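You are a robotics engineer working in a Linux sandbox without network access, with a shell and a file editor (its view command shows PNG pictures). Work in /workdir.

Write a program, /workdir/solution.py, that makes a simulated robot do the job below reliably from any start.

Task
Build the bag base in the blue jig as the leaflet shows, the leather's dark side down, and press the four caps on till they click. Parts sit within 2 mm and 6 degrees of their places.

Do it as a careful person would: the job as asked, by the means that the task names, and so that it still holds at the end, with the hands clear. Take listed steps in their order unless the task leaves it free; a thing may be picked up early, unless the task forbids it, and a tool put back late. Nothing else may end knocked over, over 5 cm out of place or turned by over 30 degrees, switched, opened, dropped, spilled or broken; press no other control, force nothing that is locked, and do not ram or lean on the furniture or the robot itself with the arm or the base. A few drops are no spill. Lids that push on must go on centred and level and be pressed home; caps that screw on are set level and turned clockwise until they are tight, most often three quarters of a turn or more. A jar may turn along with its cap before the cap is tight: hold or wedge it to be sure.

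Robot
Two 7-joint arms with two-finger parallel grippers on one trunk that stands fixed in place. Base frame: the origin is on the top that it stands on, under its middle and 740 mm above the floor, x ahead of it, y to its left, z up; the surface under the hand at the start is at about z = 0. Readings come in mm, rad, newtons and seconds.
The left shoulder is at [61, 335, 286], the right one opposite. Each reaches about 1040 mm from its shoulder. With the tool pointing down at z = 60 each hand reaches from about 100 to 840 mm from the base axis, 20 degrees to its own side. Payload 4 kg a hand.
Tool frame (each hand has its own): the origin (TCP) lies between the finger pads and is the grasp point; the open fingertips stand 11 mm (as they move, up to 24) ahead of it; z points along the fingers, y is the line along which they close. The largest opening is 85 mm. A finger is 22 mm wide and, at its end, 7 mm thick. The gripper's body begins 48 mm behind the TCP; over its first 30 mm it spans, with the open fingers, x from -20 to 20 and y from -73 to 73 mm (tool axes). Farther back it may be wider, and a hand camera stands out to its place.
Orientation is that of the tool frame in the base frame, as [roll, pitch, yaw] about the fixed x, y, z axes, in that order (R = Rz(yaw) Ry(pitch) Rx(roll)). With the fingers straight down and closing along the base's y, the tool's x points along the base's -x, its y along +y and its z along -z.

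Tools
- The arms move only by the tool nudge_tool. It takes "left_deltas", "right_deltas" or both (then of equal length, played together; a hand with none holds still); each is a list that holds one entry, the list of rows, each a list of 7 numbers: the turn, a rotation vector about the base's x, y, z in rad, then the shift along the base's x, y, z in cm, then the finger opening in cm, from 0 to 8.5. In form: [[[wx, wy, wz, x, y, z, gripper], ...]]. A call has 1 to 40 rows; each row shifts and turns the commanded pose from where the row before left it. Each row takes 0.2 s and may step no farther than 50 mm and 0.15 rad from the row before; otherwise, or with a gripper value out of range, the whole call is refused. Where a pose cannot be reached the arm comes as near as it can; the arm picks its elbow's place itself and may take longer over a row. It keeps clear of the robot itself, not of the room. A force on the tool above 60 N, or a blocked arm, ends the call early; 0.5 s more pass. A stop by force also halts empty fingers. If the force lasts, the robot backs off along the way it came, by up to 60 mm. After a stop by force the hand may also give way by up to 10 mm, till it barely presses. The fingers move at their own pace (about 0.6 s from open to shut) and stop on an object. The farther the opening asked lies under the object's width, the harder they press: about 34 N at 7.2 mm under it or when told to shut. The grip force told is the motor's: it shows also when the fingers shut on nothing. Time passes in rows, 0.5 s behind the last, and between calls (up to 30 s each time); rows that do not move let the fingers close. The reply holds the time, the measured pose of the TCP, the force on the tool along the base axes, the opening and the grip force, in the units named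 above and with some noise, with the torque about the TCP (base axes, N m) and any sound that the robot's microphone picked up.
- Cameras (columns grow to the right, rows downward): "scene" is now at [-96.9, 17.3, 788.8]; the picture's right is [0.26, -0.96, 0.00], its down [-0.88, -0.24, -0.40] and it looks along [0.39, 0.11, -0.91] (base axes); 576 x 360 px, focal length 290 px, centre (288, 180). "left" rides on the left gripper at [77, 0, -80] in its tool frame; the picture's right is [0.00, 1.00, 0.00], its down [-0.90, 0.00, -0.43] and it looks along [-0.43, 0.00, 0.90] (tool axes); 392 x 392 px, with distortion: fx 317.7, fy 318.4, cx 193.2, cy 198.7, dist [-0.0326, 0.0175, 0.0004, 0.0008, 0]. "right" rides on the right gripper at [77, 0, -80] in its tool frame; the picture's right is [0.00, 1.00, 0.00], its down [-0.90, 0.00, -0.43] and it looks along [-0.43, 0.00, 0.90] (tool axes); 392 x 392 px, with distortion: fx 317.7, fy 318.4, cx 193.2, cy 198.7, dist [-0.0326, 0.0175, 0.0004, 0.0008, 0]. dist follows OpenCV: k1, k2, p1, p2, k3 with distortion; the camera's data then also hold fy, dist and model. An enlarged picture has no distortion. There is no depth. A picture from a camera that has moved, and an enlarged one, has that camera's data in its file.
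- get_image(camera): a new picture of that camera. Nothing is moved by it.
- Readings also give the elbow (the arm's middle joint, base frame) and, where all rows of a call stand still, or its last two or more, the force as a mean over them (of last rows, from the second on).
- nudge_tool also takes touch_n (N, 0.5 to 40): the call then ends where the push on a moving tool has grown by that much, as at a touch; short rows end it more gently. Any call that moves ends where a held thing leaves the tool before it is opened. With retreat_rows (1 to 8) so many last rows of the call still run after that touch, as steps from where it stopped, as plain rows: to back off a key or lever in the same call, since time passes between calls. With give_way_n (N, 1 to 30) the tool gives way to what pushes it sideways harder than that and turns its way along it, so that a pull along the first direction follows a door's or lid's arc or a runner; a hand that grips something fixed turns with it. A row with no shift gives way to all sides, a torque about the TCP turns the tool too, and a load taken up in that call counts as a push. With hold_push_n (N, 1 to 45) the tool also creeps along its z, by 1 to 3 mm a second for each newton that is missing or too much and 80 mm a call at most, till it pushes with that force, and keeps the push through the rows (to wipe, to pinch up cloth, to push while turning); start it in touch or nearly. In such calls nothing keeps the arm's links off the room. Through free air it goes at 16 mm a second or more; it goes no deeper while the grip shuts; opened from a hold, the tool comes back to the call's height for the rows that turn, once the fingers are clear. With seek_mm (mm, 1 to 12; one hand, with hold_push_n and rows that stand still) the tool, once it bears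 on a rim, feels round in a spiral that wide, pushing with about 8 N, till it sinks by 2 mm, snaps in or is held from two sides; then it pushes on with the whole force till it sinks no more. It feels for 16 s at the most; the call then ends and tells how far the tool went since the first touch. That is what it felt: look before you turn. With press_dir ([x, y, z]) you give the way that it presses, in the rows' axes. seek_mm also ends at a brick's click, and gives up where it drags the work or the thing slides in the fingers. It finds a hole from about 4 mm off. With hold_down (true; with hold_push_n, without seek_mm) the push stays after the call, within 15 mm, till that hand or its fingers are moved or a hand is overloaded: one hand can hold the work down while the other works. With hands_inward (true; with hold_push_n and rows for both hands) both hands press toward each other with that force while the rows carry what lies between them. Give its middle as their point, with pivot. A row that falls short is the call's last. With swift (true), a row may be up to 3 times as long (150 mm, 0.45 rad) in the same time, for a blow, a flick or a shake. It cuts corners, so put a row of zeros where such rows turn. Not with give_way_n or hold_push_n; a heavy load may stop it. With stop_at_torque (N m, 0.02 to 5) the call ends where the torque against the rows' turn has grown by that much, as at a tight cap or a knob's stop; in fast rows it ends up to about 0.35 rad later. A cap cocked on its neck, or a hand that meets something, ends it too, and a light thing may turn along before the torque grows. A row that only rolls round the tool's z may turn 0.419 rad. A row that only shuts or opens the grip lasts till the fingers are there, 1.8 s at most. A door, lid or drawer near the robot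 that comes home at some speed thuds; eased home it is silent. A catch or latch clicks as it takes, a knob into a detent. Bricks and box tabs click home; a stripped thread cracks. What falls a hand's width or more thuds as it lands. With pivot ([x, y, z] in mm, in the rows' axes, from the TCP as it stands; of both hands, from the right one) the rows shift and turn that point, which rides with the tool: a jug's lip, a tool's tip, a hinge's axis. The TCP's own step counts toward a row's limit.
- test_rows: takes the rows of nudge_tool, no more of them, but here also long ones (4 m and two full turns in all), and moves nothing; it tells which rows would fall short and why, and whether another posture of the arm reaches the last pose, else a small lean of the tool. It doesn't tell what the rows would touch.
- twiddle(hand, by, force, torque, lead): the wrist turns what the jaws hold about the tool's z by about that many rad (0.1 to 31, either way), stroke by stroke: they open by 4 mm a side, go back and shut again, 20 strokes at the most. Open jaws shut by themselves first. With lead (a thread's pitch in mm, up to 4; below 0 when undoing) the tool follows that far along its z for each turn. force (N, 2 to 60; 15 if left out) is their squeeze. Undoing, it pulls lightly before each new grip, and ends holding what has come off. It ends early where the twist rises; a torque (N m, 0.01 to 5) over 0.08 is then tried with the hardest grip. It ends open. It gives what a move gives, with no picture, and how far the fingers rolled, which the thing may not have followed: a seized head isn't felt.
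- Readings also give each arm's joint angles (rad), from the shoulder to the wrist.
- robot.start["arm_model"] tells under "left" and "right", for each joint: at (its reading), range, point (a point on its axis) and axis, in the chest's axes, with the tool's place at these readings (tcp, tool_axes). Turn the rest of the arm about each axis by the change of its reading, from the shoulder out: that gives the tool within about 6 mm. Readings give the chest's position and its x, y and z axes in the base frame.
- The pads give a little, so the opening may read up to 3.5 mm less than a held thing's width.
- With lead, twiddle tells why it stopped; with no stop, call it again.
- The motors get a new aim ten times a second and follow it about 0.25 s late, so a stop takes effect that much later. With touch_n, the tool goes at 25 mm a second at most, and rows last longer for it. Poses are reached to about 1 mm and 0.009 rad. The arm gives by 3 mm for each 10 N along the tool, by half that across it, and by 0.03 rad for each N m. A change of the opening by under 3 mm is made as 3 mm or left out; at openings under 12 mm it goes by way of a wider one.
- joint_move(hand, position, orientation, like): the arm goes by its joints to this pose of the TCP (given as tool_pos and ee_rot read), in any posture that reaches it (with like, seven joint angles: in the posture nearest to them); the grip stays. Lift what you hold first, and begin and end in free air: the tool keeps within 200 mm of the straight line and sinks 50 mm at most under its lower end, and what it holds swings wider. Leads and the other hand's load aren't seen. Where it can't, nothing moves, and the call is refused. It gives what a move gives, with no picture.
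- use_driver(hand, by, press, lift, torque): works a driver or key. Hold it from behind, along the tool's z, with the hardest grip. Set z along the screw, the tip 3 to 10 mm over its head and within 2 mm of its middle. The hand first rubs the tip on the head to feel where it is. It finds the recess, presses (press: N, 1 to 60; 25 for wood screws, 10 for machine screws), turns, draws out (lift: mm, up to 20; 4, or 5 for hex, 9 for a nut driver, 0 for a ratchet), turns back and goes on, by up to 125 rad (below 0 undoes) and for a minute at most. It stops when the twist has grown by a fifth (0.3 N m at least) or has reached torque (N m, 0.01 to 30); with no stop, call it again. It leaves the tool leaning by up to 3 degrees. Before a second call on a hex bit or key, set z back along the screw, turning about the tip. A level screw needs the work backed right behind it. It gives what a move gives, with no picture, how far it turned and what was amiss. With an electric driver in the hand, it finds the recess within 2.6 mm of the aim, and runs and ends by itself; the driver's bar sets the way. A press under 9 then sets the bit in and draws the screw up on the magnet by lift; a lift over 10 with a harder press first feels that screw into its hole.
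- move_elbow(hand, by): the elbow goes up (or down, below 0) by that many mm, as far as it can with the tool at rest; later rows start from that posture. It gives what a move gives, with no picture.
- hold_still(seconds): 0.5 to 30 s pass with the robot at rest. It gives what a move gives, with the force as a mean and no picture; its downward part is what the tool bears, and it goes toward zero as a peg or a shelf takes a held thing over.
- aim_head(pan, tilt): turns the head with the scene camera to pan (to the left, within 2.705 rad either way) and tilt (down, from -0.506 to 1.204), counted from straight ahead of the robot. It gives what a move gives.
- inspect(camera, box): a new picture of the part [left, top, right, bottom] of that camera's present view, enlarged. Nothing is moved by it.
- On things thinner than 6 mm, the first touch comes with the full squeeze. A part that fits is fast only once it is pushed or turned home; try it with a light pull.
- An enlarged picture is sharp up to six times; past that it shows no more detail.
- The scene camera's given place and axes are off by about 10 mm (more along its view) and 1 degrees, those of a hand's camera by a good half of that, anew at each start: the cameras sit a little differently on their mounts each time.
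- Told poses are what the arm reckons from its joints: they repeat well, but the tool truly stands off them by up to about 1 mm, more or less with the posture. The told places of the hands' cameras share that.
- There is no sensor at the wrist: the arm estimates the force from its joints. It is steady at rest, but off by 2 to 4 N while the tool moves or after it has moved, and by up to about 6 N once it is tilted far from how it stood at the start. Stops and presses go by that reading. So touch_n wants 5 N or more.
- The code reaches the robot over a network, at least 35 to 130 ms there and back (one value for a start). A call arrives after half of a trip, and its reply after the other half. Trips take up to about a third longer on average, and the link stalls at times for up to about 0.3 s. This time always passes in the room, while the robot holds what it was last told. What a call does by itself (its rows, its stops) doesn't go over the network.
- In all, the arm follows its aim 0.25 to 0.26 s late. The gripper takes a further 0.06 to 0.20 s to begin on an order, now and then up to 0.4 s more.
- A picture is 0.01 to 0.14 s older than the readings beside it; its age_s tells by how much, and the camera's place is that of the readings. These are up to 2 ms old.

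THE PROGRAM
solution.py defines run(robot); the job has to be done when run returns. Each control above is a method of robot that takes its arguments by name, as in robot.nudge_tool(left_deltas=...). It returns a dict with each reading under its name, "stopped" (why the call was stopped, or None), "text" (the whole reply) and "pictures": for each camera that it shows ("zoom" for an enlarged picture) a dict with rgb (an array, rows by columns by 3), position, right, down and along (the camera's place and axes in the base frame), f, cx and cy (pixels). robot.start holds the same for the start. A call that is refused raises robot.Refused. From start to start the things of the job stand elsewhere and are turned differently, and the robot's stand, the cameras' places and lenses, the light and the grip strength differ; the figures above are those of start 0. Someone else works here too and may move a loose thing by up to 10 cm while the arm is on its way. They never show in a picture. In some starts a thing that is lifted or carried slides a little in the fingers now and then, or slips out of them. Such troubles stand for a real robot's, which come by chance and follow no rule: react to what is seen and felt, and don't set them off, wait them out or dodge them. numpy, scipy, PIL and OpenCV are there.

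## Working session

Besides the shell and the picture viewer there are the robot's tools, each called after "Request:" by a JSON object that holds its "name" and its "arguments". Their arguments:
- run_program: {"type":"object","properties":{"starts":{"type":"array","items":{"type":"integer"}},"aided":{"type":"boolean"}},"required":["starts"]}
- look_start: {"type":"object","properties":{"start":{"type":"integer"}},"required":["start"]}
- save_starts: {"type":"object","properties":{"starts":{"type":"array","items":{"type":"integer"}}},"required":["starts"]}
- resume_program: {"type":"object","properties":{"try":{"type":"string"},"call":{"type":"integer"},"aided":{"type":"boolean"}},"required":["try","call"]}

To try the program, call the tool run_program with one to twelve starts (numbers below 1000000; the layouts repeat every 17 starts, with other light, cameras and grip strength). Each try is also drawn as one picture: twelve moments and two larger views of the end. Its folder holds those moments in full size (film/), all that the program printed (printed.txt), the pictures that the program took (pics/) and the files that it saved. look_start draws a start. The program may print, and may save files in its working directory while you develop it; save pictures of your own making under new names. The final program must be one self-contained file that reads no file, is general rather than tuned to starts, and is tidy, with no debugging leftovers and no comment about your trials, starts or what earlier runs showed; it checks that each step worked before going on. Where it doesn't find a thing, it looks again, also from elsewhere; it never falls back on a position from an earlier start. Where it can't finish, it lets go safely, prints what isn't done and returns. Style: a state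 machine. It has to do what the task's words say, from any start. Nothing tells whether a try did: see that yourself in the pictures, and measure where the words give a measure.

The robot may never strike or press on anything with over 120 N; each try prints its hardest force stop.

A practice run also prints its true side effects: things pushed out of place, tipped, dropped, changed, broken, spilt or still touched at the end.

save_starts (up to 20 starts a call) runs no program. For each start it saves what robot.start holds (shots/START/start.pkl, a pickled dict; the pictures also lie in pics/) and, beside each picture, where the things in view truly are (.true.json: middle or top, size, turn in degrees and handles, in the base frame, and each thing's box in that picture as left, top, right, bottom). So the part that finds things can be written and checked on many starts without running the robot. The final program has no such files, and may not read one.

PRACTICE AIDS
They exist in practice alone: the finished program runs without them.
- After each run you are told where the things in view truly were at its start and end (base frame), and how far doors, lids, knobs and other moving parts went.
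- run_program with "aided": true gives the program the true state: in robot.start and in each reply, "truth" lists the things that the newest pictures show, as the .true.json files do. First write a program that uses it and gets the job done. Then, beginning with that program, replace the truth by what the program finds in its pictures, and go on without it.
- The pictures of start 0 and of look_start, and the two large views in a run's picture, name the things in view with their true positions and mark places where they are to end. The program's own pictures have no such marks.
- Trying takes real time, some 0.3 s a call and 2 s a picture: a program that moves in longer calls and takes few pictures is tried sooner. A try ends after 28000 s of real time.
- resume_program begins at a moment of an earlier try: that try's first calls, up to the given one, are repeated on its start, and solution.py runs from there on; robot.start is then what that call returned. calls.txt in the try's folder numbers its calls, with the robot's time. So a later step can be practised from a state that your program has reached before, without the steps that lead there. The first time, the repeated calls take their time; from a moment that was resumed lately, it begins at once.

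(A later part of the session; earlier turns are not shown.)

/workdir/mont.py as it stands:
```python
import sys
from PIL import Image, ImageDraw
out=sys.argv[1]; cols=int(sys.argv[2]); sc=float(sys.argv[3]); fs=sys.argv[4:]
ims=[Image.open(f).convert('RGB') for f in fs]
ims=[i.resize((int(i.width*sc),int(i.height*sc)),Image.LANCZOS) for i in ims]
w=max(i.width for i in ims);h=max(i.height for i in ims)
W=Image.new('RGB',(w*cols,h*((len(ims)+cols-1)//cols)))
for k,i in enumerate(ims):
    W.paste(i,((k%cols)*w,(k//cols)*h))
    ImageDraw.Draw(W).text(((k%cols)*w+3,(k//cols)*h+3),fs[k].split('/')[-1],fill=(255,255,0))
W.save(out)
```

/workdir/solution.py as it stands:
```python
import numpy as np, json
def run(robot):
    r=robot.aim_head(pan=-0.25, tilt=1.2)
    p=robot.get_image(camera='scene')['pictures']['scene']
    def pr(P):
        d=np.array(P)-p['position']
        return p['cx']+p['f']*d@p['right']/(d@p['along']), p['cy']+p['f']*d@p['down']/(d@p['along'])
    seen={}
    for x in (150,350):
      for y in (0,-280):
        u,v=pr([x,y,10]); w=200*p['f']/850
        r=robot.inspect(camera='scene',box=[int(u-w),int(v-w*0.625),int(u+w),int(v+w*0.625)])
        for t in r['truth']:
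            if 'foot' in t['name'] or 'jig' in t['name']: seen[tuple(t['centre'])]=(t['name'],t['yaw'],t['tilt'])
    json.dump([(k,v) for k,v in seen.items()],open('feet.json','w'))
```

Request:
{"name": "run_program", "arguments": {"starts": [0,2,3,4,5,6,7,8,9,10,11,12], "aided": true}}

```text
start 0: the program ran to its end; ended at 2 s after 6 calls; force stops 0; side effects: none; picture: runs/004_start0/film.png
truly, at the start (base frame, mm): brown leather panel middle [348.0, 323.0, 23.0], turned -90.0 degrees; grey stiffener panel middle [172.0, 323.0, 23.0], turned -90.0 degrees; red lining panel middle [260.0, 323.0, 23.0], turned -90.0 degrees; thread spool middle [635.0, -307.0, 32.0], turned -90.0 degrees; thread spool middle [650.0, -387.0, 32.0], turned -90.0 degrees; bag base leaflet middle [524.0, 367.0, 133.0], turned -83.0 degrees; bag base board middle [260.0, 53.0, 11.0], turned -90.0 degrees; thread spool middle [640.0, -467.0, 32.0], turned -90.0 degrees; blue base jig middle [220.0, 53.0, 19.0], turned -90.0 degrees
truly, at the end (base frame, mm): brown leather panel middle [348.0, 323.0, 23.0], turned -90.0 degrees; grey stiffener panel middle [172.0, 323.0, 23.0], turned -90.0 degrees; red lining panel middle [260.0, 323.0, 23.0], turned -90.0 degrees; brass bag foot middle [338.0, -241.0, 21.0], turned -145.0 degrees; silver rivet cap middle [290.0, -137.0, 19.0], turned -90.0 degrees; silver rivet cap middle [290.0, -187.0, 19.0], turned -90.0 degrees; silver rivet cap middle [290.0, -237.0, 19.0], turned -90.0 degrees; silver rivet cap middle [290.0, -287.0, 19.0], turned -90.0 degrees; thread spool middle [635.0, -307.0, 32.0], turned -90.0 degrees; thread spool middle [650.0, -387.0, 32.0], turned -90.0 degrees; bag base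 leaflet middle [524.0, 367.0, 133.0], turned -83.0 degrees; bag base board middle [260.0, 53.0, 11.0], turned -90.0 degrees; thread spool middle [640.0, -467.0, 32.0], turned -90.0 degrees; blue base jig middle [220.0, 53.0, 19.0], turned -90.0 degrees

start 2: the program ran to its end; ended at 2 s after 6 calls; force stops 0; side effects: none; picture: runs/004_start2/film.png
truly, at the start (base frame, mm): brown leather panel middle [348.0, 273.0, 23.0], turned -90.0 degrees; grey stiffener panel middle [172.0, 273.0, 23.0], turned -90.0 degrees; red lining panel middle [260.0, 273.0, 23.0], turned -90.0 degrees; brass bag foot middle [165.0, -238.0, 21.0], turned 81.0 degrees; brass bag foot middle [373.0, -256.0, 21.0], turned -48.0 degrees; silver rivet cap middle [290.0, -337.0, 19.0], turned -90.0 degrees; bag base leaflet middle [572.0, 265.0, 133.0], turned -91.0 degrees; thread spool middle [635.0, -357.0, 32.0], turned -90.0 degrees; thread spool middle [650.0, -437.0, 32.0], turned -90.0 degrees; bag base board middle [260.0, 3.0, 11.0], turned -90.0 degrees; thread spool middle [640.0, -517.0, 32.0], turned -90.0 degrees; blue base jig middle [220.0, 3.0, 19.0], turned -90.0 degrees
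truly, at the end (base frame, mm): brown leather panel middle [348.0, 273.0, 23.0], turned -90.0 degrees; grey stiffener panel middle [172.0, 273.0, 23.0], turned -90.0 degrees; red lining panel middle [260.0, 273.0, 23.0], turned -90.0 degrees; brass bag foot middle [236.0, -306.0, 21.0], turned 89.0 degrees; brass bag foot middle [373.0, -256.0, 21.0], turned -48.0 degrees; silver rivet cap middle [290.0, -187.0, 19.0], turned -90.0 degrees; silver rivet cap middle [290.0, -237.0, 19.0], turned -90.0 degrees; silver rivet cap middle [290.0, -287.0, 19.0], turned -90.0 degrees; silver rivet cap middle [290.0, -337.0, 19.0], turned -90.0 degrees; bag base leaflet middle [572.0, 265.0, 133.0], turned -91.0 degrees; thread spool middle [635.0, -357.0, 32.0], turned -90.0 degrees; thread spool middle [650.0, -437.0, 32.0], turned -90.0 degrees; bag base board middle [260.0, 3.0, 11.0], turned -90.0 degrees; thread spool middle [640.0, -517.0, 32.0], turned -90.0 degrees; blue base jig middle [220.0, 3.0, 19.0], turned -90.0 degrees

start 3: the program ran to its end; ended at 2 s after 6 calls; force stops 0; side effects: none; picture: runs/004_start3/film.png
truly, at the start (base frame, mm): brown leather panel middle [348.0, 323.0, 23.0], turned -90.0 degrees; grey stiffener panel middle [172.0, 323.0, 23.0], turned -90.0 degrees; red lining panel middle [260.0, 323.0, 23.0], turned -90.0 degrees; brass bag foot middle [410.0, -148.0, 7.0], turned 84.0 degrees; bag base leaflet middle [553.0, 330.0, 133.0], turned -94.0 degrees; bag base board middle [260.0, 53.0, 11.0], turned -90.0 degrees; blue base jig middle [220.0, 53.0, 19.0], turned -90.0 degrees; thread spool middle [635.0, -307.0, 32.0], turned -90.0 degrees; thread spool middle [650.0, -387.0, 32.0],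 turned -90.0 degrees
truly, at the end (base frame, mm): brown leather panel middle [348.0, 323.0, 23.0], turned -90.0 degrees; grey stiffener panel middle [172.0, 323.0, 23.0], turned -90.0 degrees; red lining panel middle [260.0, 323.0, 23.0], turned -90.0 degrees; brass bag foot middle [410.0, -148.0, 7.0], turned 84.0 degrees; silver rivet cap middle [290.0, -137.0, 19.0], turned -90.0 degrees; silver rivet cap middle [290.0, -187.0, 19.0], turned -90.0 degrees; silver rivet cap middle [290.0, -237.0, 19.0], turned -90.0 degrees; silver rivet cap middle [290.0, -287.0, 19.0], turned -90.0 degrees; bag base leaflet middle [553.0, 330.0, 133.0], turned -94.0 degrees; bag base board middle [260.0, 53.0, 11.0], turned -90.0 degrees; blue base jig middle [220.0, 53.0, 19.0], turned -90.0 degrees; thread spool middle [635.0, -307.0, 32.0], turned -90.0 degrees; thread spool middle [650.0, -387.0, 32.0], turned -90.0 degrees

start 4: the program ran to its end; ended at 2 s after 6 calls; force stops 0; side effects: none; picture: runs/004_start4/film.png
truly, at the start (base frame, mm): brown leather panel middle [348.0, 323.0, 23.0], turned -90.0 degrees; grey stiffener panel middle [172.0, 323.0, 23.0], turned -90.0 degrees; red lining panel middle [260.0, 323.0, 23.0], turned -90.0 degrees; bag base leaflet middle [501.0, 340.0, 133.0], turned -90.0 degrees; thread spool middle [635.0, -307.0, 32.0], turned -90.0 degrees; bag base board middle [260.0, 53.0, 11.0], turned -90.0 degrees; thread spool middle [650.0, -387.0, 32.0], turned -90.0 degrees; blue base jig middle [220.0, 53.0, 19.0], turned -90.0 degrees; thread spool middle [640.0, -467.0, 32.0], turned -90.0 degrees
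truly, at the end (base frame, mm): brown leather panel middle [348.0, 323.0, 23.0], turned -90.0 degrees; grey stiffener panel middle [172.0, 323.0, 23.0], turned -90.0 degrees; red lining panel middle [260.0, 323.0, 23.0], turned -90.0 degrees; brass bag foot middle [223.0, -114.0, 21.0], turned 118.0 degrees; brass bag foot middle [209.0, -308.0, 21.0], turned -107.0 degrees; silver rivet cap middle [290.0, -137.0, 19.0], turned -90.0 degrees; silver rivet cap middle [290.0, -187.0, 19.0], turned -90.0 degrees; silver rivet cap middle [290.0, -237.0, 19.0], turned -90.0 degrees; silver rivet cap middle [290.0, -287.0, 19.0], turned -90.0 degrees; bag base leaflet middle [501.0, 340.0, 133.0], turned -90.0 degrees; thread spool middle [635.0, -307.0, 32.0], turned -90.0 degrees; bag base board middle [260.0, 53.0, 11.0], turned -90.0 degrees; thread spool middle [650.0, -387.0, 32.0], turned -90.0 degrees; blue base jig middle [220.0, 53.0, 19.0], turned -90.0 degrees; thread spool middle [640.0, -467.0, 32.0], turned -90.0 degrees

start 5: the program ran to its end; ended at 1 s after 6 calls; force stops 0; side effects: none; picture: runs/004_start5/film.png
truly, at the start (base frame, mm): brown leather panel middle [348.0, 223.0, 23.0], turned -90.0 degrees; grey stiffener panel middle [172.0, 223.0, 23.0], turned -90.0 degrees; red lining panel middle [260.0, 223.0, 23.0], turned -90.0 degrees; silver rivet cap middle [290.0, -237.0, 19.0], turned -90.0 degrees; silver rivet cap middle [290.0, -287.0, 19.0], turned -90.0 degrees; silver rivet cap middle [290.0, -337.0, 19.0], turned -90.0 degrees; silver rivet cap middle [290.0, -387.0, 19.0], turned -90.0 degrees; bag base leaflet middle [530.0, 247.0, 133.0], turned -94.0 degrees; bag base board middle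 [260.0, -47.0, 11.0], turned -90.0 degrees; blue base jig middle [220.0, -47.0, 19.0], turned -90.0 degrees; thread spool middle [635.0, -407.0, 32.0], turned -90.0 degrees
truly, at the end (base frame, mm): brown leather panel middle [348.0, 223.0, 23.0], turned -90.0 degrees; grey stiffener panel middle [172.0, 223.0, 23.0], turned -90.0 degrees; red lining panel middle [260.0, 223.0, 23.0], turned -90.0 degrees; brass bag foot middle [246.0, -235.0, 21.0], turned 168.0 degrees; silver rivet cap middle [290.0, -237.0, 19.0], turned -90.0 degrees; silver rivet cap middle [290.0, -287.0, 19.0], turned -90.0 degrees; silver rivet cap middle [290.0, -337.0, 19.0], turned -90.0 degrees; silver rivet cap middle [290.0, -387.0, 19.0], turned -90.0 degrees; bag base leaflet middle [530.0, 247.0, 133.0], turned -94.0 degrees; bag base board middle [260.0, -47.0, 11.0], turned -90.0 degrees; blue base jig middle [220.0, -47.0, 19.0], turned -90.0 degrees; thread spool middle [635.0, -407.0, 32.0], turned -90.0 degrees

start 6: the program ran to its end; ended at 2 s after 6 calls; force stops 0; side effects: none; picture: runs/004_start6/film.png
truly, at the start (base frame, mm): brown leather panel middle [348.0, 323.0, 23.0], turned -90.0 degrees; grey stiffener panel middle [172.0, 323.0, 23.0], turned -90.0 degrees; red lining panel middle [260.0, 323.0, 23.0], turned -90.0 degrees; brass bag foot middle [383.0, -270.0, 21.0], turned 147.0 degrees; silver rivet cap middle [290.0, -137.0, 19.0], turned -90.0 degrees; silver rivet cap middle [290.0, -187.0, 19.0], turned -90.0 degrees; silver rivet cap middle [290.0, -237.0, 19.0], turned -90.0 degrees; silver rivet cap middle [290.0, -287.0, 19.0], turned -90.0 degrees; bag base board middle [260.0, 53.0, 11.0], turned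 -90.0 degrees; blue base jig middle [220.0, 53.0, 19.0], turned -90.0 degrees; thread spool middle [635.0, -307.0, 32.0], turned -90.0 degrees; thread spool middle [650.0, -387.0, 32.0], turned -90.0 degrees; thread spool middle [640.0, -467.0, 32.0], turned -90.0 degrees
truly, at the end (base frame, mm): brown leather panel middle [348.0, 323.0, 23.0], turned -90.0 degrees; grey stiffener panel middle [172.0, 323.0, 23.0], turned -90.0 degrees; red lining panel middle [260.0, 323.0, 23.0], turned -90.0 degrees; brass bag foot middle [221.0, -193.0, 21.0], turned -68.0 degrees; brass bag foot middle [383.0, -270.0, 21.0], turned 147.0 degrees; silver rivet cap middle [290.0, -137.0, 19.0], turned -90.0 degrees; silver rivet cap middle [290.0, -187.0, 19.0], turned -90.0 degrees; silver rivet cap middle [290.0, -237.0, 19.0], turned -90.0 degrees; silver rivet cap middle [290.0, -287.0, 19.0], turned -90.0 degrees; bag base board middle [260.0, 53.0, 11.0], turned -90.0 degrees; blue base jig middle [220.0, 53.0, 19.0], turned -90.0 degrees; thread spool middle [635.0, -307.0, 32.0], turned -90.0 degrees; thread spool middle [650.0, -387.0, 32.0], turned -90.0 degrees; thread spool middle [640.0, -467.0, 32.0], turned -90.0 degrees

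start 7: the program ran to its end; ended at 2 s after 6 calls; force stops 0; side effects: none; picture: runs/004_start7/film.png
truly, at the start (base frame, mm): brown leather panel middle [348.0, 323.0, 23.0], turned -90.0 degrees; grey stiffener panel middle [172.0, 323.0, 23.0], turned -90.0 degrees; red lining panel middle [260.0, 323.0, 23.0], turned -90.0 degrees; brass bag foot middle [375.0, -212.0, 21.0], turned -57.0 degrees; silver rivet cap middle [290.0, -137.0, 19.0], turned -90.0 degrees; silver rivet cap middle [290.0, -187.0, 19.0], turned -90.0 degrees; silver rivet cap middle [290.0, -237.0, 19.0], turned -90.0 degrees; silver rivet cap middle [290.0, -287.0, 19.0], turned -90.0 degrees; bag base board middle [260.0, 53.0, 11.0], turned -90.0 degrees; blue base jig middle [220.0, 53.0, 19.0], turned -90.0 degrees; bag base leaflet middle [548.0, 383.0, 133.0], turned -99.0 degrees; thread spool middle [635.0, -307.0, 32.0], turned -90.0 degrees; thread spool middle [650.0, -387.0, 32.0], turned -90.0 degrees; thread spool middle [640.0, -467.0, 32.0], turned -90.0 degrees
truly, at the end (base frame, mm): brown leather panel middle [348.0, 323.0, 23.0], turned -90.0 degrees; grey stiffener panel middle [172.0, 323.0, 23.0], turned -90.0 degrees; red lining panel middle [260.0, 323.0, 23.0], turned -90.0 degrees; brass bag foot middle [375.0, -212.0, 21.0], turned -57.0 degrees; silver rivet cap middle [290.0, -137.0, 19.0], turned -90.0 degrees; silver rivet cap middle [290.0, -187.0, 19.0], turned -90.0 degrees; silver rivet cap middle [290.0, -237.0, 19.0], turned -90.0 degrees; silver rivet cap middle [290.0, -287.0, 19.0], turned -90.0 degrees; bag base board middle [260.0, 53.0, 11.0], turned -90.0 degrees; blue base jig middle [220.0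, 53.0, 19.0], turned -90.0 degrees; bag base leaflet middle [548.0, 383.0, 133.0], turned -99.0 degrees; thread spool middle [635.0, -307.0, 32.0], turned -90.0 degrees; thread spool middle [650.0, -387.0, 32.0], turned -90.0 degrees; thread spool middle [640.0, -467.0, 32.0], turned -90.0 degrees

start 8: the program ran to its end; ended at 2 s after 6 calls; force stops 0; side effects: none; picture: runs/004_start8/film.png
truly, at the start (base frame, mm): brown leather panel middle [348.0, 223.0, 23.0], turned -90.0 degrees; grey stiffener panel middle [172.0, 223.0, 23.0], turned -90.0 degrees; red lining panel middle [260.0, 223.0, 23.0], turned -90.0 degrees; brass bag foot middle [345.0, -199.0, 21.0], turned -140.0 degrees; thread spool middle [635.0, -407.0, 32.0], turned -90.0 degrees; thread spool middle [650.0, -487.0, 32.0], turned -90.0 degrees; thread spool middle [640.0, -567.0, 32.0], turned -90.0 degrees; bag base board middle [260.0, -47.0, 11.0], turned -90.0 degrees; blue base jig middle [220.0, -47.0, 19.0], turned -90.0 degrees; bag base leaflet middle [503.0, 305.0, 133.0], turned -91.0 degrees
truly, at the end (base frame, mm): brown leather panel middle [348.0, 223.0, 23.0], turned -90.0 degrees; grey stiffener panel middle [172.0, 223.0, 23.0], turned -90.0 degrees; red lining panel middle [260.0, 223.0, 23.0], turned -90.0 degrees; brass bag foot middle [345.0, -199.0, 21.0], turned -140.0 degrees; silver rivet cap middle [290.0, -237.0, 19.0], turned -90.0 degrees; silver rivet cap middle [290.0, -287.0, 19.0], turned -90.0 degrees; silver rivet cap middle [290.0, -337.0, 19.0], turned -90.0 degrees; silver rivet cap middle [290.0, -387.0, 19.0], turned -90.0 degrees; thread spool middle [635.0, -407.0, 32.0], turned -90.0 degrees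; thread spool middle [650.0, -487.0, 32.0], turned -90.0 degrees; thread spool middle [640.0, -567.0, 32.0], turned -90.0 degrees; bag base board middle [260.0, -47.0, 11.0], turned -90.0 degrees; blue base jig middle [220.0, -47.0, 19.0], turned -90.0 degrees; bag base leaflet middle [503.0, 305.0, 133.0], turned -91.0 degrees

start 9: the program ran to its end; ended at 2 s after 6 calls; force stops 0; side effects: none; picture: runs/004_start9/film.png
truly, at the start (base frame, mm): brown leather panel middle [348.0, 223.0, 23.0], turned -90.0 degrees; grey stiffener panel middle [172.0, 223.0, 23.0], turned -90.0 degrees; red lining panel middle [260.0, 223.0, 23.0], turned -90.0 degrees; brass bag foot middle [112.0, -189.0, 7.0], turned -89.0 degrees; brass bag foot middle [204.0, -377.0, 21.0], turned -49.0 degrees; brass bag foot middle [112.0, -157.0, 7.0], turned 90.0 degrees; silver rivet cap middle [290.0, -287.0, 19.0], turned -90.0 degrees; silver rivet cap middle [290.0, -337.0, 19.0], turned -90.0 degrees; silver rivet cap middle [290.0, -387.0, 19.0], turned -90.0 degrees; bag base leaflet middle [552.0, 246.0, 133.0], turned -83.0 degrees; thread spool middle [635.0, -407.0, 32.0], turned -90.0 degrees; thread spool middle [650.0, -487.0, 32.0], turned -90.0 degrees; thread spool middle [640.0, -567.0, 32.0], turned -90.0 degrees; bag base board middle [260.0, -47.0, 11.0], turned -90.0 degrees; blue base jig middle [220.0, -47.0, 19.0], turned -90.0 degrees
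truly, at the end (base frame, mm): brown leather panel middle [348.0, 223.0, 23.0], turned -90.0 degrees; grey stiffener panel middle [172.0, 223.0, 23.0], turned -90.0 degrees; red lining panel middle [260.0, 223.0, 23.0], turned -90.0 degrees; brass bag foot middle [204.0, -377.0, 21.0], turned -49.0 degrees; brass bag foot middle [297.0, -206.0, 21.0], turned -171.0 degrees; silver rivet cap middle [290.0, -237.0, 19.0], turned -90.0 degrees; silver rivet cap middle [290.0, -287.0, 19.0], turned -90.0 degrees; silver rivet cap middle [290.0, -337.0, 19.0], turned -90.0 degrees; silver rivet cap middle [290.0, -387.0, 19.0], turned -90.0 degrees; bag base leaflet middle [552.0, 246.0, 133.0], turned -83.0 degrees; thread spool middle [635.0, -407.0, 32.0], turned -90.0 degrees; thread spool middle [650.0, -487.0, 32.0], turned -90.0 degrees; thread spool middle [640.0, -567.0, 32.0], turned -90.0 degrees; bag base board middle [260.0, -47.0, 11.0], turned -90.0 degrees; blue base jig middle [220.0, -47.0, 19.0], turned -90.0 degrees

start 10: the program ran to its end; ended at 2 s after 6 calls; force stops 0; side effects: none; picture: runs/004_start10/film.png
truly, at the start (base frame, mm): brown leather panel middle [348.0, 323.0, 23.0], turned -90.0 degrees; grey stiffener panel middle [172.0, 323.0, 23.0], turned -90.0 degrees; red lining panel middle [260.0, 323.0, 23.0], turned -90.0 degrees; thread spool middle [635.0, -307.0, 32.0], turned -90.0 degrees; thread spool middle [650.0, -387.0, 32.0], turned -90.0 degrees; bag base leaflet middle [535.0, 404.0, 133.0], turned -93.0 degrees; thread spool middle [640.0, -467.0, 32.0], turned -90.0 degrees; bag base board middle [260.0, 53.0, 11.0], turned -90.0 degrees; blue base jig middle [220.0, 53.0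, 19.0], turned -90.0 degrees
truly, at the end (base frame, mm): brown leather panel middle [348.0, 323.0, 23.0], turned -90.0 degrees; grey stiffener panel middle [172.0, 323.0, 23.0], turned -90.0 degrees; red lining panel middle [260.0, 323.0, 23.0], turned -90.0 degrees; brass bag foot middle [210.0, -277.0, 21.0], turned -56.0 degrees; brass bag foot middle [334.0, -324.0, 21.0], turned -170.0 degrees; silver rivet cap middle [290.0, -137.0, 19.0], turned -90.0 degrees; silver rivet cap middle [290.0, -187.0, 19.0], turned -90.0 degrees; silver rivet cap middle [290.0, -237.0, 19.0], turned -90.0 degrees; silver rivet cap middle [290.0, -287.0, 19.0], turned -90.0 degrees; thread spool middle [635.0, -307.0, 32.0], turned -90.0 degrees; thread spool middle [650.0, -387.0, 32.0], turned -90.0 degrees; bag base leaflet middle [535.0, 404.0, 133.0], turned -93.0 degrees; thread spool middle [640.0, -467.0, 32.0], turned -90.0 degrees; bag base board middle [260.0, 53.0, 11.0], turned -90.0 degrees; blue base jig middle [220.0, 53.0, 19.0], turned -90.0 degrees

start 11: the program ran to its end; ended at 2 s after 6 calls; force stops 0; side effects: none; picture: runs/004_start11/film.png
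truly, at the start (base frame, mm): brown leather panel middle [348.0, 223.0, 23.0], turned -90.0 degrees; grey stiffener panel middle [172.0, 223.0, 23.0], turned -90.0 degrees; red lining panel middle [260.0, 223.0, 23.0], turned -90.0 degrees; bag base leaflet middle [548.0, 323.0, 133.0], turned -92.0 degrees; thread spool middle [635.0, -407.0, 32.0], turned -90.0 degrees; bag base board middle [260.0, -47.0, 11.0], turned -90.0 degrees; blue base jig middle [220.0, -47.0, 19.0], turned -90.0 degrees; thread spool middle [650.0, -487.0, 32.0], turned -90.0 degrees; thread spool middle [640.0, -567.0, 32.0], turned -90.0 degrees
truly, at the end (base frame, mm): brown leather panel middle [348.0, 223.0, 23.0], turned -90.0 degrees; grey stiffener panel middle [172.0, 223.0, 23.0], turned -90.0 degrees; red lining panel middle [260.0, 223.0, 23.0], turned -90.0 degrees; brass bag foot middle [312.0, -133.0, 21.0], turned -40.0 degrees; silver rivet cap middle [290.0, -237.0, 19.0], turned -90.0 degrees; silver rivet cap middle [290.0, -287.0, 19.0], turned -90.0 degrees; silver rivet cap middle [290.0, -337.0, 19.0], turned -90.0 degrees; silver rivet cap middle [290.0, -387.0, 19.0], turned -90.0 degrees; bag base leaflet middle [548.0, 323.0, 133.0], turned -92.0 degrees; thread spool middle [635.0, -407.0, 32.0], turned -90.0 degrees; bag base board middle [260.0, -47.0, 11.0], turned -90.0 degrees; blue base jig middle [220.0, -47.0, 19.0], turned -90.0 degrees; thread spool middle [650.0, -487.0, 32.0], turned -90.0 degrees; thread spool middle [640.0, -567.0, 32.0], turned -90.0 degrees

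start 12: the program ran to its end; ended at 2 s after 6 calls; force stops 0; side effects: none; picture: runs/004_start12/film.png
truly, at the start (base frame, mm): brown leather panel middle [348.0, 273.0, 23.0], turned -90.0 degrees; grey stiffener panel middle [172.0, 273.0, 23.0], turned -90.0 degrees; red lining panel middle [260.0, 273.0, 23.0], turned -90.0 degrees; thread spool middle [635.0, -357.0, 32.0], turned -90.0 degrees; thread spool middle [650.0, -437.0, 32.0], turned -90.0 degrees; thread spool middle [640.0, -517.0, 32.0], turned -90.0 degrees; bag base board middle [260.0, 3.0, 11.0], turned -90.0 degrees; blue base jig middle [220.0, 3.0, 19.0], turned -90.0 degrees; bag base leaflet middle [576.0, 358.0, 133.0], turned -89.0 degrees
truly, at the end (base frame, mm): brown leather panel middle [348.0, 273.0, 23.0], turned -90.0 degrees; grey stiffener panel middle [172.0, 273.0, 23.0], turned -90.0 degrees; red lining panel middle [260.0, 273.0, 23.0], turned -90.0 degrees; brass bag foot middle [297.0, -381.0, 21.0], turned -4.0 degrees; silver rivet cap middle [290.0, -187.0, 19.0], turned -90.0 degrees; silver rivet cap middle [290.0, -237.0, 19.0], turned -90.0 degrees; silver rivet cap middle [290.0, -287.0, 19.0], turned -90.0 degrees; silver rivet cap middle [290.0, -337.0, 19.0], turned -90.0 degrees; thread spool middle [635.0, -357.0, 32.0], turned -90.0 degrees; thread spool middle [650.0, -437.0, 32.0], turned -90.0 degrees; thread spool middle [640.0, -517.0, 32.0], turned -90.0 degrees; bag base board middle [260.0, 3.0, 11.0], turned -90.0 degrees; blue base jig middle [220.0, 3.0, 19.0], turned -90.0 degrees; bag base leaflet middle [576.0, 358.0, 133.0], turned -89.0 degrees
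```

```bash
cd /workdir; python3 -c "
import json
for s in [0, 2, 3, 4, 5, 6, 7, 8, 9, 10, 11, 12]:
    f=json.load(open(f'runs/004_start{s}/feet.json'))
    j=[k for k,v in f if 'jig' in v[0]][0]
    print(s,j[1],[(k[0],k[1],k[1]-j[1],k[2],v[2]) for k,v in f if 'foot' in v[0]])
"
```

```text
0 53.0 [(91.0, -68.0, -121.0, 12.0, 0), (155.0, -166.0, -219.0, 21.0, 0), (160.0, -112.0, -165.0, 21.0, 0), (338.0, -241.0, -294.0, 21.0, 0)]
2 3.0 [(136.0, -153.0, -156.0, 21.0, 0), (373.0, -256.0, -259.0, 21.0, 0), (165.0, -238.0, -241.0, 21.0, 0), (236.0, -306.0, -309.0, 21.0, 0)]
3 53.0 [(139.0, -30.0, -83.0, 21.0, 0), (217.0, -92.0, -145.0, 21.0, 0), (79.0, -48.0, -101.0, 12.0, 0), (410.0, -148.0, -201.0, 7.0, 90)]
4 53.0 [(86.0, -49.0, -102.0, 12.0, 0), (223.0, -114.0, -167.0, 21.0, 0), (183.0, -96.0, -149.0, 21.0, 0), (209.0, -308.0, -361.0, 21.0, 0)]
5 -47.0 [(142.0, -89.0, -42.0, 21.0, 0), (74.0, -171.0, -124.0, 12.0, 0), (178.0, -288.0, -241.0, 21.0, 0), (246.0, -235.0, -188.0, 21.0, 0)]
6 53.0 [(70.0, -68.0, -121.0, 12.0, 0), (221.0, -193.0, -246.0, 21.0, 0), (383.0, -270.0, -323.0, 21.0, 0), (173.0, -234.0, -287.0, 21.0, 0)]
7 53.0 [(119.0, -100.0, -153.0, 7.0, 90), (112.0, -45.0, -98.0, 7.0, 90), (375.0, -212.0, -265.0, 21.0, 0), (174.0, -230.0, -283.0, 21.0, 0)]
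8 -47.0 [(139.0, -37.0, 10.0, 21.0, 0), (345.0, -199.0, -152.0, 21.0, 0), (127.0, -279.0, -232.0, 12.0, 0), (46.0, -189.0, -142.0, 12.0, 0)]
9 -47.0 [(112.0, -157.0, -110.0, 7.0, 90), (112.0, -189.0, -142.0, 7.0, 90), (204.0, -377.0, -330.0, 21.0, 0), (297.0, -206.0, -159.0, 21.0, 0)]
10 53.0 [(105.0, 73.0, 20.0, 12.0, 0), (82.0, -53.0, -106.0, 12.0, 0), (210.0, -277.0, -330.0, 21.0, 0), (334.0, -324.0, -377.0, 21.0, 0)]
11 -47.0 [(141.0, -80.0, -33.0, 21.0, 0), (104.0, -91.0, -44.0, 12.0, 0), (177.0, -196.0, -149.0, 21.0, 0), (312.0, -133.0, -86.0, 21.0, 0)]
12 3.0 [(54.0, -166.0, -169.0, 12.0, 0), (188.0, -148.0, -151.0, 21.0, 0), (160.0, -329.0, -332.0, 21.0, 0), (297.0, -381.0, -384.0, 21.0, 0)]
```

View /workdir/runs/004_start9/film.png

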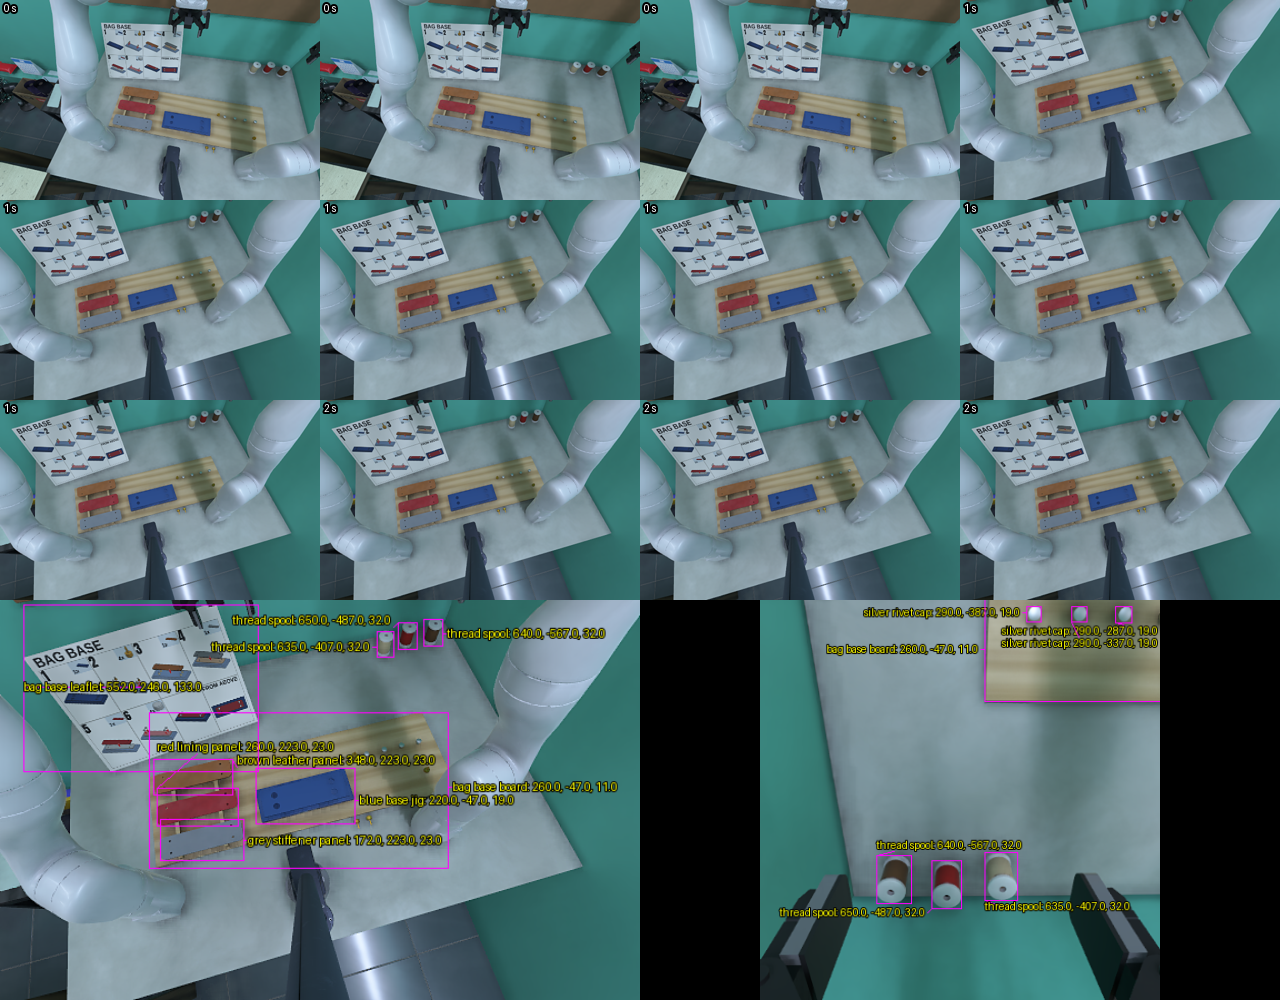

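```bash
cd /workdir; cat > xlib.py <<'EOF'
import numpy as np, json, pickle, cv2
from PIL import Image
from scipy.spatial.transform import Rotation as Ro
np.set_printoptions(precision=2,suppress=True,linewidth=200)
DOWN=np.diag([-1.,1,-1])
def Rz(a): return Ro.from_rotvec([0,0,a]).as_matrix()
def rv(v): return Ro.from_rotvec(v).as_matrix()
class X:
    def __init__(s,robot):
        s.robot=robot; s.r=robot.start; s.gap={'left':85,'right':85}; s.log=[]
    def pose(s,h): return np.array(s.r[h+'_tool_pos']),Ro.from_euler('xyz',s.r[h+'_ee_rot']).as_matrix()
    def rows(s,h,p,R,gap=None,step=30,rstep=0.12,extra=0):
        p0,R0=s.pose(h)
        if gap is None: gap=s.gap[h]
        w=Ro.from_matrix(R@R0.T).as_rotvec(); d=np.array(p,float)-p0
        n=int(max(1,np.ceil(np.linalg.norm(d)/step),np.ceil(np.linalg.norm(w)/rstep)))
        return [[*map(float,w/n),*map(float,d/n/10),gap/10]]*n+[[0,0,0,0,0,0,gap/10]]*extra
    def go(s,h,p,R,gap=None,step=30,extra=0,rstep=0.12,**k):
        if gap is not None: s.gap[h]=gap
        s.r=s.robot.nudge_tool(**{h+'_deltas':[s.rows(h,p,R,gap,step,rstep,extra)]},**k)
        s.say(h,p,R)
        return s.r
    def say(s,h,p=None,R=None):
        q,Q=s.pose(h)
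        print(h,'t',s.r['t'],'pos',q,'err',None if p is None else (q-p,np.degrees(Ro.from_matrix(Q@R.T).as_rotvec())),'F',s.r[h+'_wrist_force'],'gap',s.r[h+'_finger_gap'],s.r[h+'_gripper_force'],'q',s.r[h+'_joint angles'],s.r['stopped'],list(s.r.get('pictures',{})))
    def test(s,h,p,R):
        t=s.robot.test_rows(**{h+'_deltas':[s.rows(h,p,R,step=1e4,rstep=10)]})
        return t['text']
    def shot(s,name,cam,box=None):
        r=s.robot.get_image(camera=cam) if box is None else s.robot.inspect(camera=cam,box=box)
        p=r['pictures']['zoom' if box is not None else cam]
        Image.fromarray(p['rgb']).save(name+'.png')
        pickle.dump((p,{k:v for k,v in r.items() if k!='pictures'}),open(name+'.pkl','wb'))
        return r
    def truth(s,name):
        return [t for t in s.robot.start['truth'] if name in t['name']]
EOF
cat > e1.py <<'EOF'
def run(robot):
    x=X(robot)
    J=np.array(x.truth('jig')[0]['centre'])
    r=x.go('right',[400,-400,300],DOWN)
    print(r['text'])
    x.go('left',[330,J[1],200],DOWN)
    x.shot('a0','left')
    x.go('left',[230,J[1],130],DOWN)
    x.shot('a1','left')
    x.go('left',[220,J[1]-75,90],DOWN)
    r=x.shot('a2','left'); print(r['text'])
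    x.shot('a3','left',[130,90,260,220])
    x.go('left',[220,J[1]-75,90],DOWN,gap=0,extra=3)
    x.shot('a4','left')
    x.shot('a5','left',[130,200,260,330])
    x.go('left',[290,J[1]-190,80],DOWN,gap=30)
    x.shot('a6','left')
    x.shot('a7','left',[130,120,260,250])
    x.go('left',[350,J[1]-100,200],DOWN,gap=85)
    x.go('left',[350,J[1]-100,200],rv([0,0.9,0])@DOWN)
    x.shot('a8','left')
    x.go('left',[350,J[1]-100,200],rv([0,1.5,0])@DOWN)
    x.shot('a9','left')
    x.go('left',[350,J[1]-100,200],DOWN)
    for p in ([79,-48,30],[70,-68,30],[46,-189,30],[105,73,30],[112,-45,30]):
        for yaw in (0,-1.57,1.57,3.1):
            print(p,yaw,x.test('left',p,Rz(yaw)@DOWN))
EOF
cat xlib.py e1.py > solution.py
```

```text
(no output)
```

Request:
{"name": "run_program", "arguments": {"starts": [3], "aided": true}}

```text
start 3: the program ran to its end; ended at 21 s after 40 calls; force stops 0; side effects: none; picture: runs/005_start3/film.png
truly, at the start (base frame, mm): brown leather panel middle [348.0, 323.0, 23.0], turned -90.0 degrees; grey stiffener panel middle [172.0, 323.0, 23.0], turned -90.0 degrees; red lining panel middle [260.0, 323.0, 23.0], turned -90.0 degrees; brass bag foot middle [410.0, -148.0, 7.0], turned 84.0 degrees; bag base leaflet middle [553.0, 330.0, 133.0], turned -94.0 degrees; bag base board middle [260.0, 53.0, 11.0], turned -90.0 degrees; blue base jig middle [220.0, 53.0, 19.0], turned -90.0 degrees; thread spool middle [635.0, -307.0, 32.0], turned -90.0 degrees; thread spool middle [650.0, -387.0, 32.0], turned -90.0 degrees
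truly, at the end (base frame, mm): brown leather panel middle [348.0, 323.0, 23.0], turned -90.0 degrees; grey stiffener panel middle [172.0, 323.0, 23.0], turned -90.0 degrees; red lining panel middle [260.0, 323.0, 23.0], turned -90.0 degrees; brass bag foot middle [139.0, -30.0, 21.0], turned 166.0 degrees; brass bag foot middle [217.0, -92.0, 21.0], turned -171.0 degrees; brass bag foot middle [79.0, -48.0, 12.0], turned -28.0 degrees; silver rivet cap middle [290.0, -137.0, 19.0], turned -90.0 degrees; silver rivet cap middle [290.0, -237.0, 19.0], turned -90.0 degrees; silver rivet cap middle [290.0, -287.0, 19.0], turned -90.0 degrees; bag base board middle [260.0, 53.0, 11.0], turned -90.0 degrees; blue base jig middle [220.0, 53.0, 19.0], turned -90.0 degrees; thread spool middle [640.0, -467.0, 32.0], turned -90.0 degrees; thread spool middle [650.0, -387.0, 32.0], turned -90.0 degrees; thread spool middle [635.0, -307.0, 32.0], turned -90.0 degrees; bag base leaflet middle [553.0, 330.0, 133.0], turned -94.0 degrees
-0.527, 1.995, 0.445, 0.691, 1.566] None []
taken
left t 9.2 pos [220.7 -21.2  90. ] err (array([0.7, 0.8, 0. ]), array([-0.09,  0.06,  0.09])) F [-0.6, -0.5, 0.6] gap 0.0 35.5 q [0.757, 0.571, -0.531, 2.002, 0.445, 0.681, 1.571] None []
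left t 11.0 pos [ 289.7 -137.7   80.1] err (array([-0.3, -0.7,  0.1]), array([ 0.09, -0.11, -0.03])) F [-0.5, 1.7, -0.7] gap 30.1 0.1 q [0.831, 0.806, -0.485, 1.532, 0.442, 0.916, 1.681] None []
left t 13.1 pos [350.3 -46.9 200.4] err (array([0.3, 0.1, 0.4]), array([-0.32, -0.11, -0.09])) F [-2.5, -0.1, -0.3] gap 85.1 0.1 q [0.534, 0.564, -0.595, 1.559, 0.339, 1.121, 1.937] None []
left t 15.2 pos [350.7 -46.9 199.5] err (array([ 0.7,  0.1, -0.5]), array([-0.27, -0.06,  0.13])) F [-0.8, 2.2, 0.4] gap 85.1 0.1 q [0.365, 1.124, -0.719, 0.901, -0.052, 1.859, 2.204] None []
left t 16.8 pos [350.2 -46.6 199.5] err (array([ 0.2,  0.4, -0.5]), array([ -0.05, -20.17,  -0.34])) F [-3.2, 2.1, 1.2] gap 85.1 0.0 q [0.34, 1.353, -0.976, 0.712, 0.01, 2.053, 2.066] None []
left t 19.5 pos [350.4 -46.4 201.1] err (array([0.4, 0.6, 1.1]), array([-0.32,  0.17,  0.09])) F [-1.1, 1.3, -0.1] gap 85.1 0.1 q [0.396, 0.641, -0.852, 1.55, 0.501, 1.18, 1.798] None []
[79, -48, 30] 0 every row is in reach
[79, -48, 30] -1.57 left hand would fall short: row 1 (row 1: the arm would meet the robot's body; short by 11.0 mm and 0.052 rad; no clear posture reaches the last pose from here)
[79, -48, 30] 1.57 left hand would fall short: row 1 (row 1: the arm would meet the robot's body; short by 21.0 mm and 0.105 rad; no clear posture reaches the last pose from here)
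[79, -48, 30] 3.1 every row is in reach
[70, -68, 30] 0 every row is in reach
[70, -68, 30] -1.57 every row is in reach
[70, -68, 30] 1.57 every row is in reach
[70, -68, 30] 3.1 every row is in reach
[46, -189, 30] 0 every row is in reach
[46, -189, 30] -1.57 every row is in reach
[46, -189, 30] 1.57 left hand would fall short: row 1 (row 1: the arm would meet the robot's body; short by 24.0 mm and 0.105 rad; no clear posture reaches the last pose from here; it does with the tool turned by [0.0, -0.262, 0.0] rad about the base axes)
[46, -189, 30] 3.1 every row is in reach
[105, 73, 30] 0 every row is in reach
[105, 73, 30] -1.57 every row is in reach
[105, 73, 30] 1.57 every row is in reach
[105, 73, 30] 3.1 every row is in reach
[112, -45, 30] 0 every row is in reach
[112, -45, 30] -1.57 every row is in reach
[112, -45, 30] 1.57 every row is in reach
[112, -45, 30] 3.1 every row is in reach
```

```bash
cd /workdir/runs/005_start3; head -c 2600 printed.txt; python3 ../../mont.py /tmp/a.png 4 1.1 a[0-9].png
```

```text
right t 2.2 pos [ 399.7 -400.5  300.9] err (array([-0.3, -0.5,  0.9]), array([ 0.21, -0.17, -0.09])) F [-0.4, 3.0, 1.5] gap 85.1 0.0 q [-1.136, 0.271, -1.154, 1.738, 0.253, 1.297, 3.067] None []
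t: 2.2
left_tool_pos: [416.7, 194.0, 284.5]
left_ee_rot: [3.142, -0.002, 3.142]
left_wrist_force: [-0.6, -0.5, -0.3]
left_wrist_torque: [0.05, -0.1, 0.02]
left_finger_gap: 85.1
left_gripper_force: 0.0
left_joint angles: [-0.094, 0.253, -0.576, 1.688, 0.143, 1.244, 2.628]
left_elbow: [161.0, 345.8, 693.9]
right_tool_pos: [399.7, -400.5, 300.9]
right_ee_rot: [3.138, 0.003, 3.14]
right_wrist_force: [-0.4, 3.0, 1.5]
right_wrist_torque: [-0.49, 0.04, -0.11]
right_finger_gap: 85.1
right_gripper_force: 0.0
right_joint angles: [-1.136, 0.271, -1.154, 1.738, 0.253, 1.297, 3.067]
right_elbow: [96.9, -431.2, 693.0]
right joints allow a turn about the tool's z of: [6.283, -0.873]
chest position: [0.0, -0.1, 285.8]
chest axes: [[1.0, 0.0, 0.0], [0.0, 1.0, 0.0], [0.0, 0.0, 1.0]]
head pan, tilt: [-0.002, 1.161]
left t 4.2 pos [329.6  52.9 199.3] err (array([-0.4, -0.1, -0.7]), array([0.21, 0.  , 0.03])) F [-0.5, 2.3, 1.4] gap 85.1 0.0 q [0.328, 0.38, -0.627, 1.845, 0.264, 1.002, 2.077] None []
left t 6.0 pos [230.2  53.4 130.4] err (array([0.2, 0.4, 0.4]), array([-0.32, -0.11, -0.02])) F [-0.7, 0.8, -2.0] gap 85.1 0.1 q [0.531, 0.382, -0.616, 2.147, 0.339, 0.702, 1.768] None []
left t 7.5 pos [219.7 -22.4  89.6] err (array([-0.3, -0.4, -0.4]), array([0.32, 0.11, 0.09])) F [-2.4, 1.1, -0.4] gap 85.1 0.1 q [0.766, 0.576, -0.527, 1.995, 0.445, 0.691, 1.566] None []
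taken
left t 9.2 pos [220.7 -21.2  90. ] err (array([0.7, 0.8, 0. ]), array([-0.09,  0.06,  0.09])) F [-0.6, -0.5, 0.6] gap 0.0 35.5 q [0.757, 0.571, -0.531, 2.002, 0.445, 0.681, 1.571] None []
left t 11.0 pos [ 289.7 -137.7   80.1] err (array([-0.3, -0.7,  0.1]), array([ 0.09, -0.11, -0.03])) F [-0.5, 1.7, -0.7] gap 30.1 0.1 q [0.831, 0.806, -0.485, 1.532, 0.442, 0.916, 1.681] None []
left t 13.1 pos [350.3 -46.9 200.4] err (array([0.3, 0.1, 0.4]), array([-0.32, -0.11, -0.09])) F [-2.5, -0.1, -0.3] gap 85.1 0.1 q [0.534, 0.564, -0.595, 1.559, 0.339, 1.121, 1.937] None []
left t 15.2 pos [350.7 -46.9 199.5] err (array([ 0.7,  0.1, -0.5]), array([-0.27, -0.06,  0.13])) F [-0.8, 2.2, 0.4] gap 85.1 0.1 q [0.365, 1.124, -0.719, 0.901, -0.052, 1.859, 2.204] None []
left t 16.8 pos [350.2 -46.6 199.5] err (array([ 0.2,  0.4, -0.5]), array([ -0.05, -20.17,  -0.34])) F [-3.2, 2.1, 1.2] gap 85.1 0.0 q [0.34, 1.353, -0.976, 0.712, 0.01, 2.053, 2.066] None []
left t 19.5 pos [350.4 -46.4 201.1] err (array([0.4, 0.6, 1.1]), array([
```

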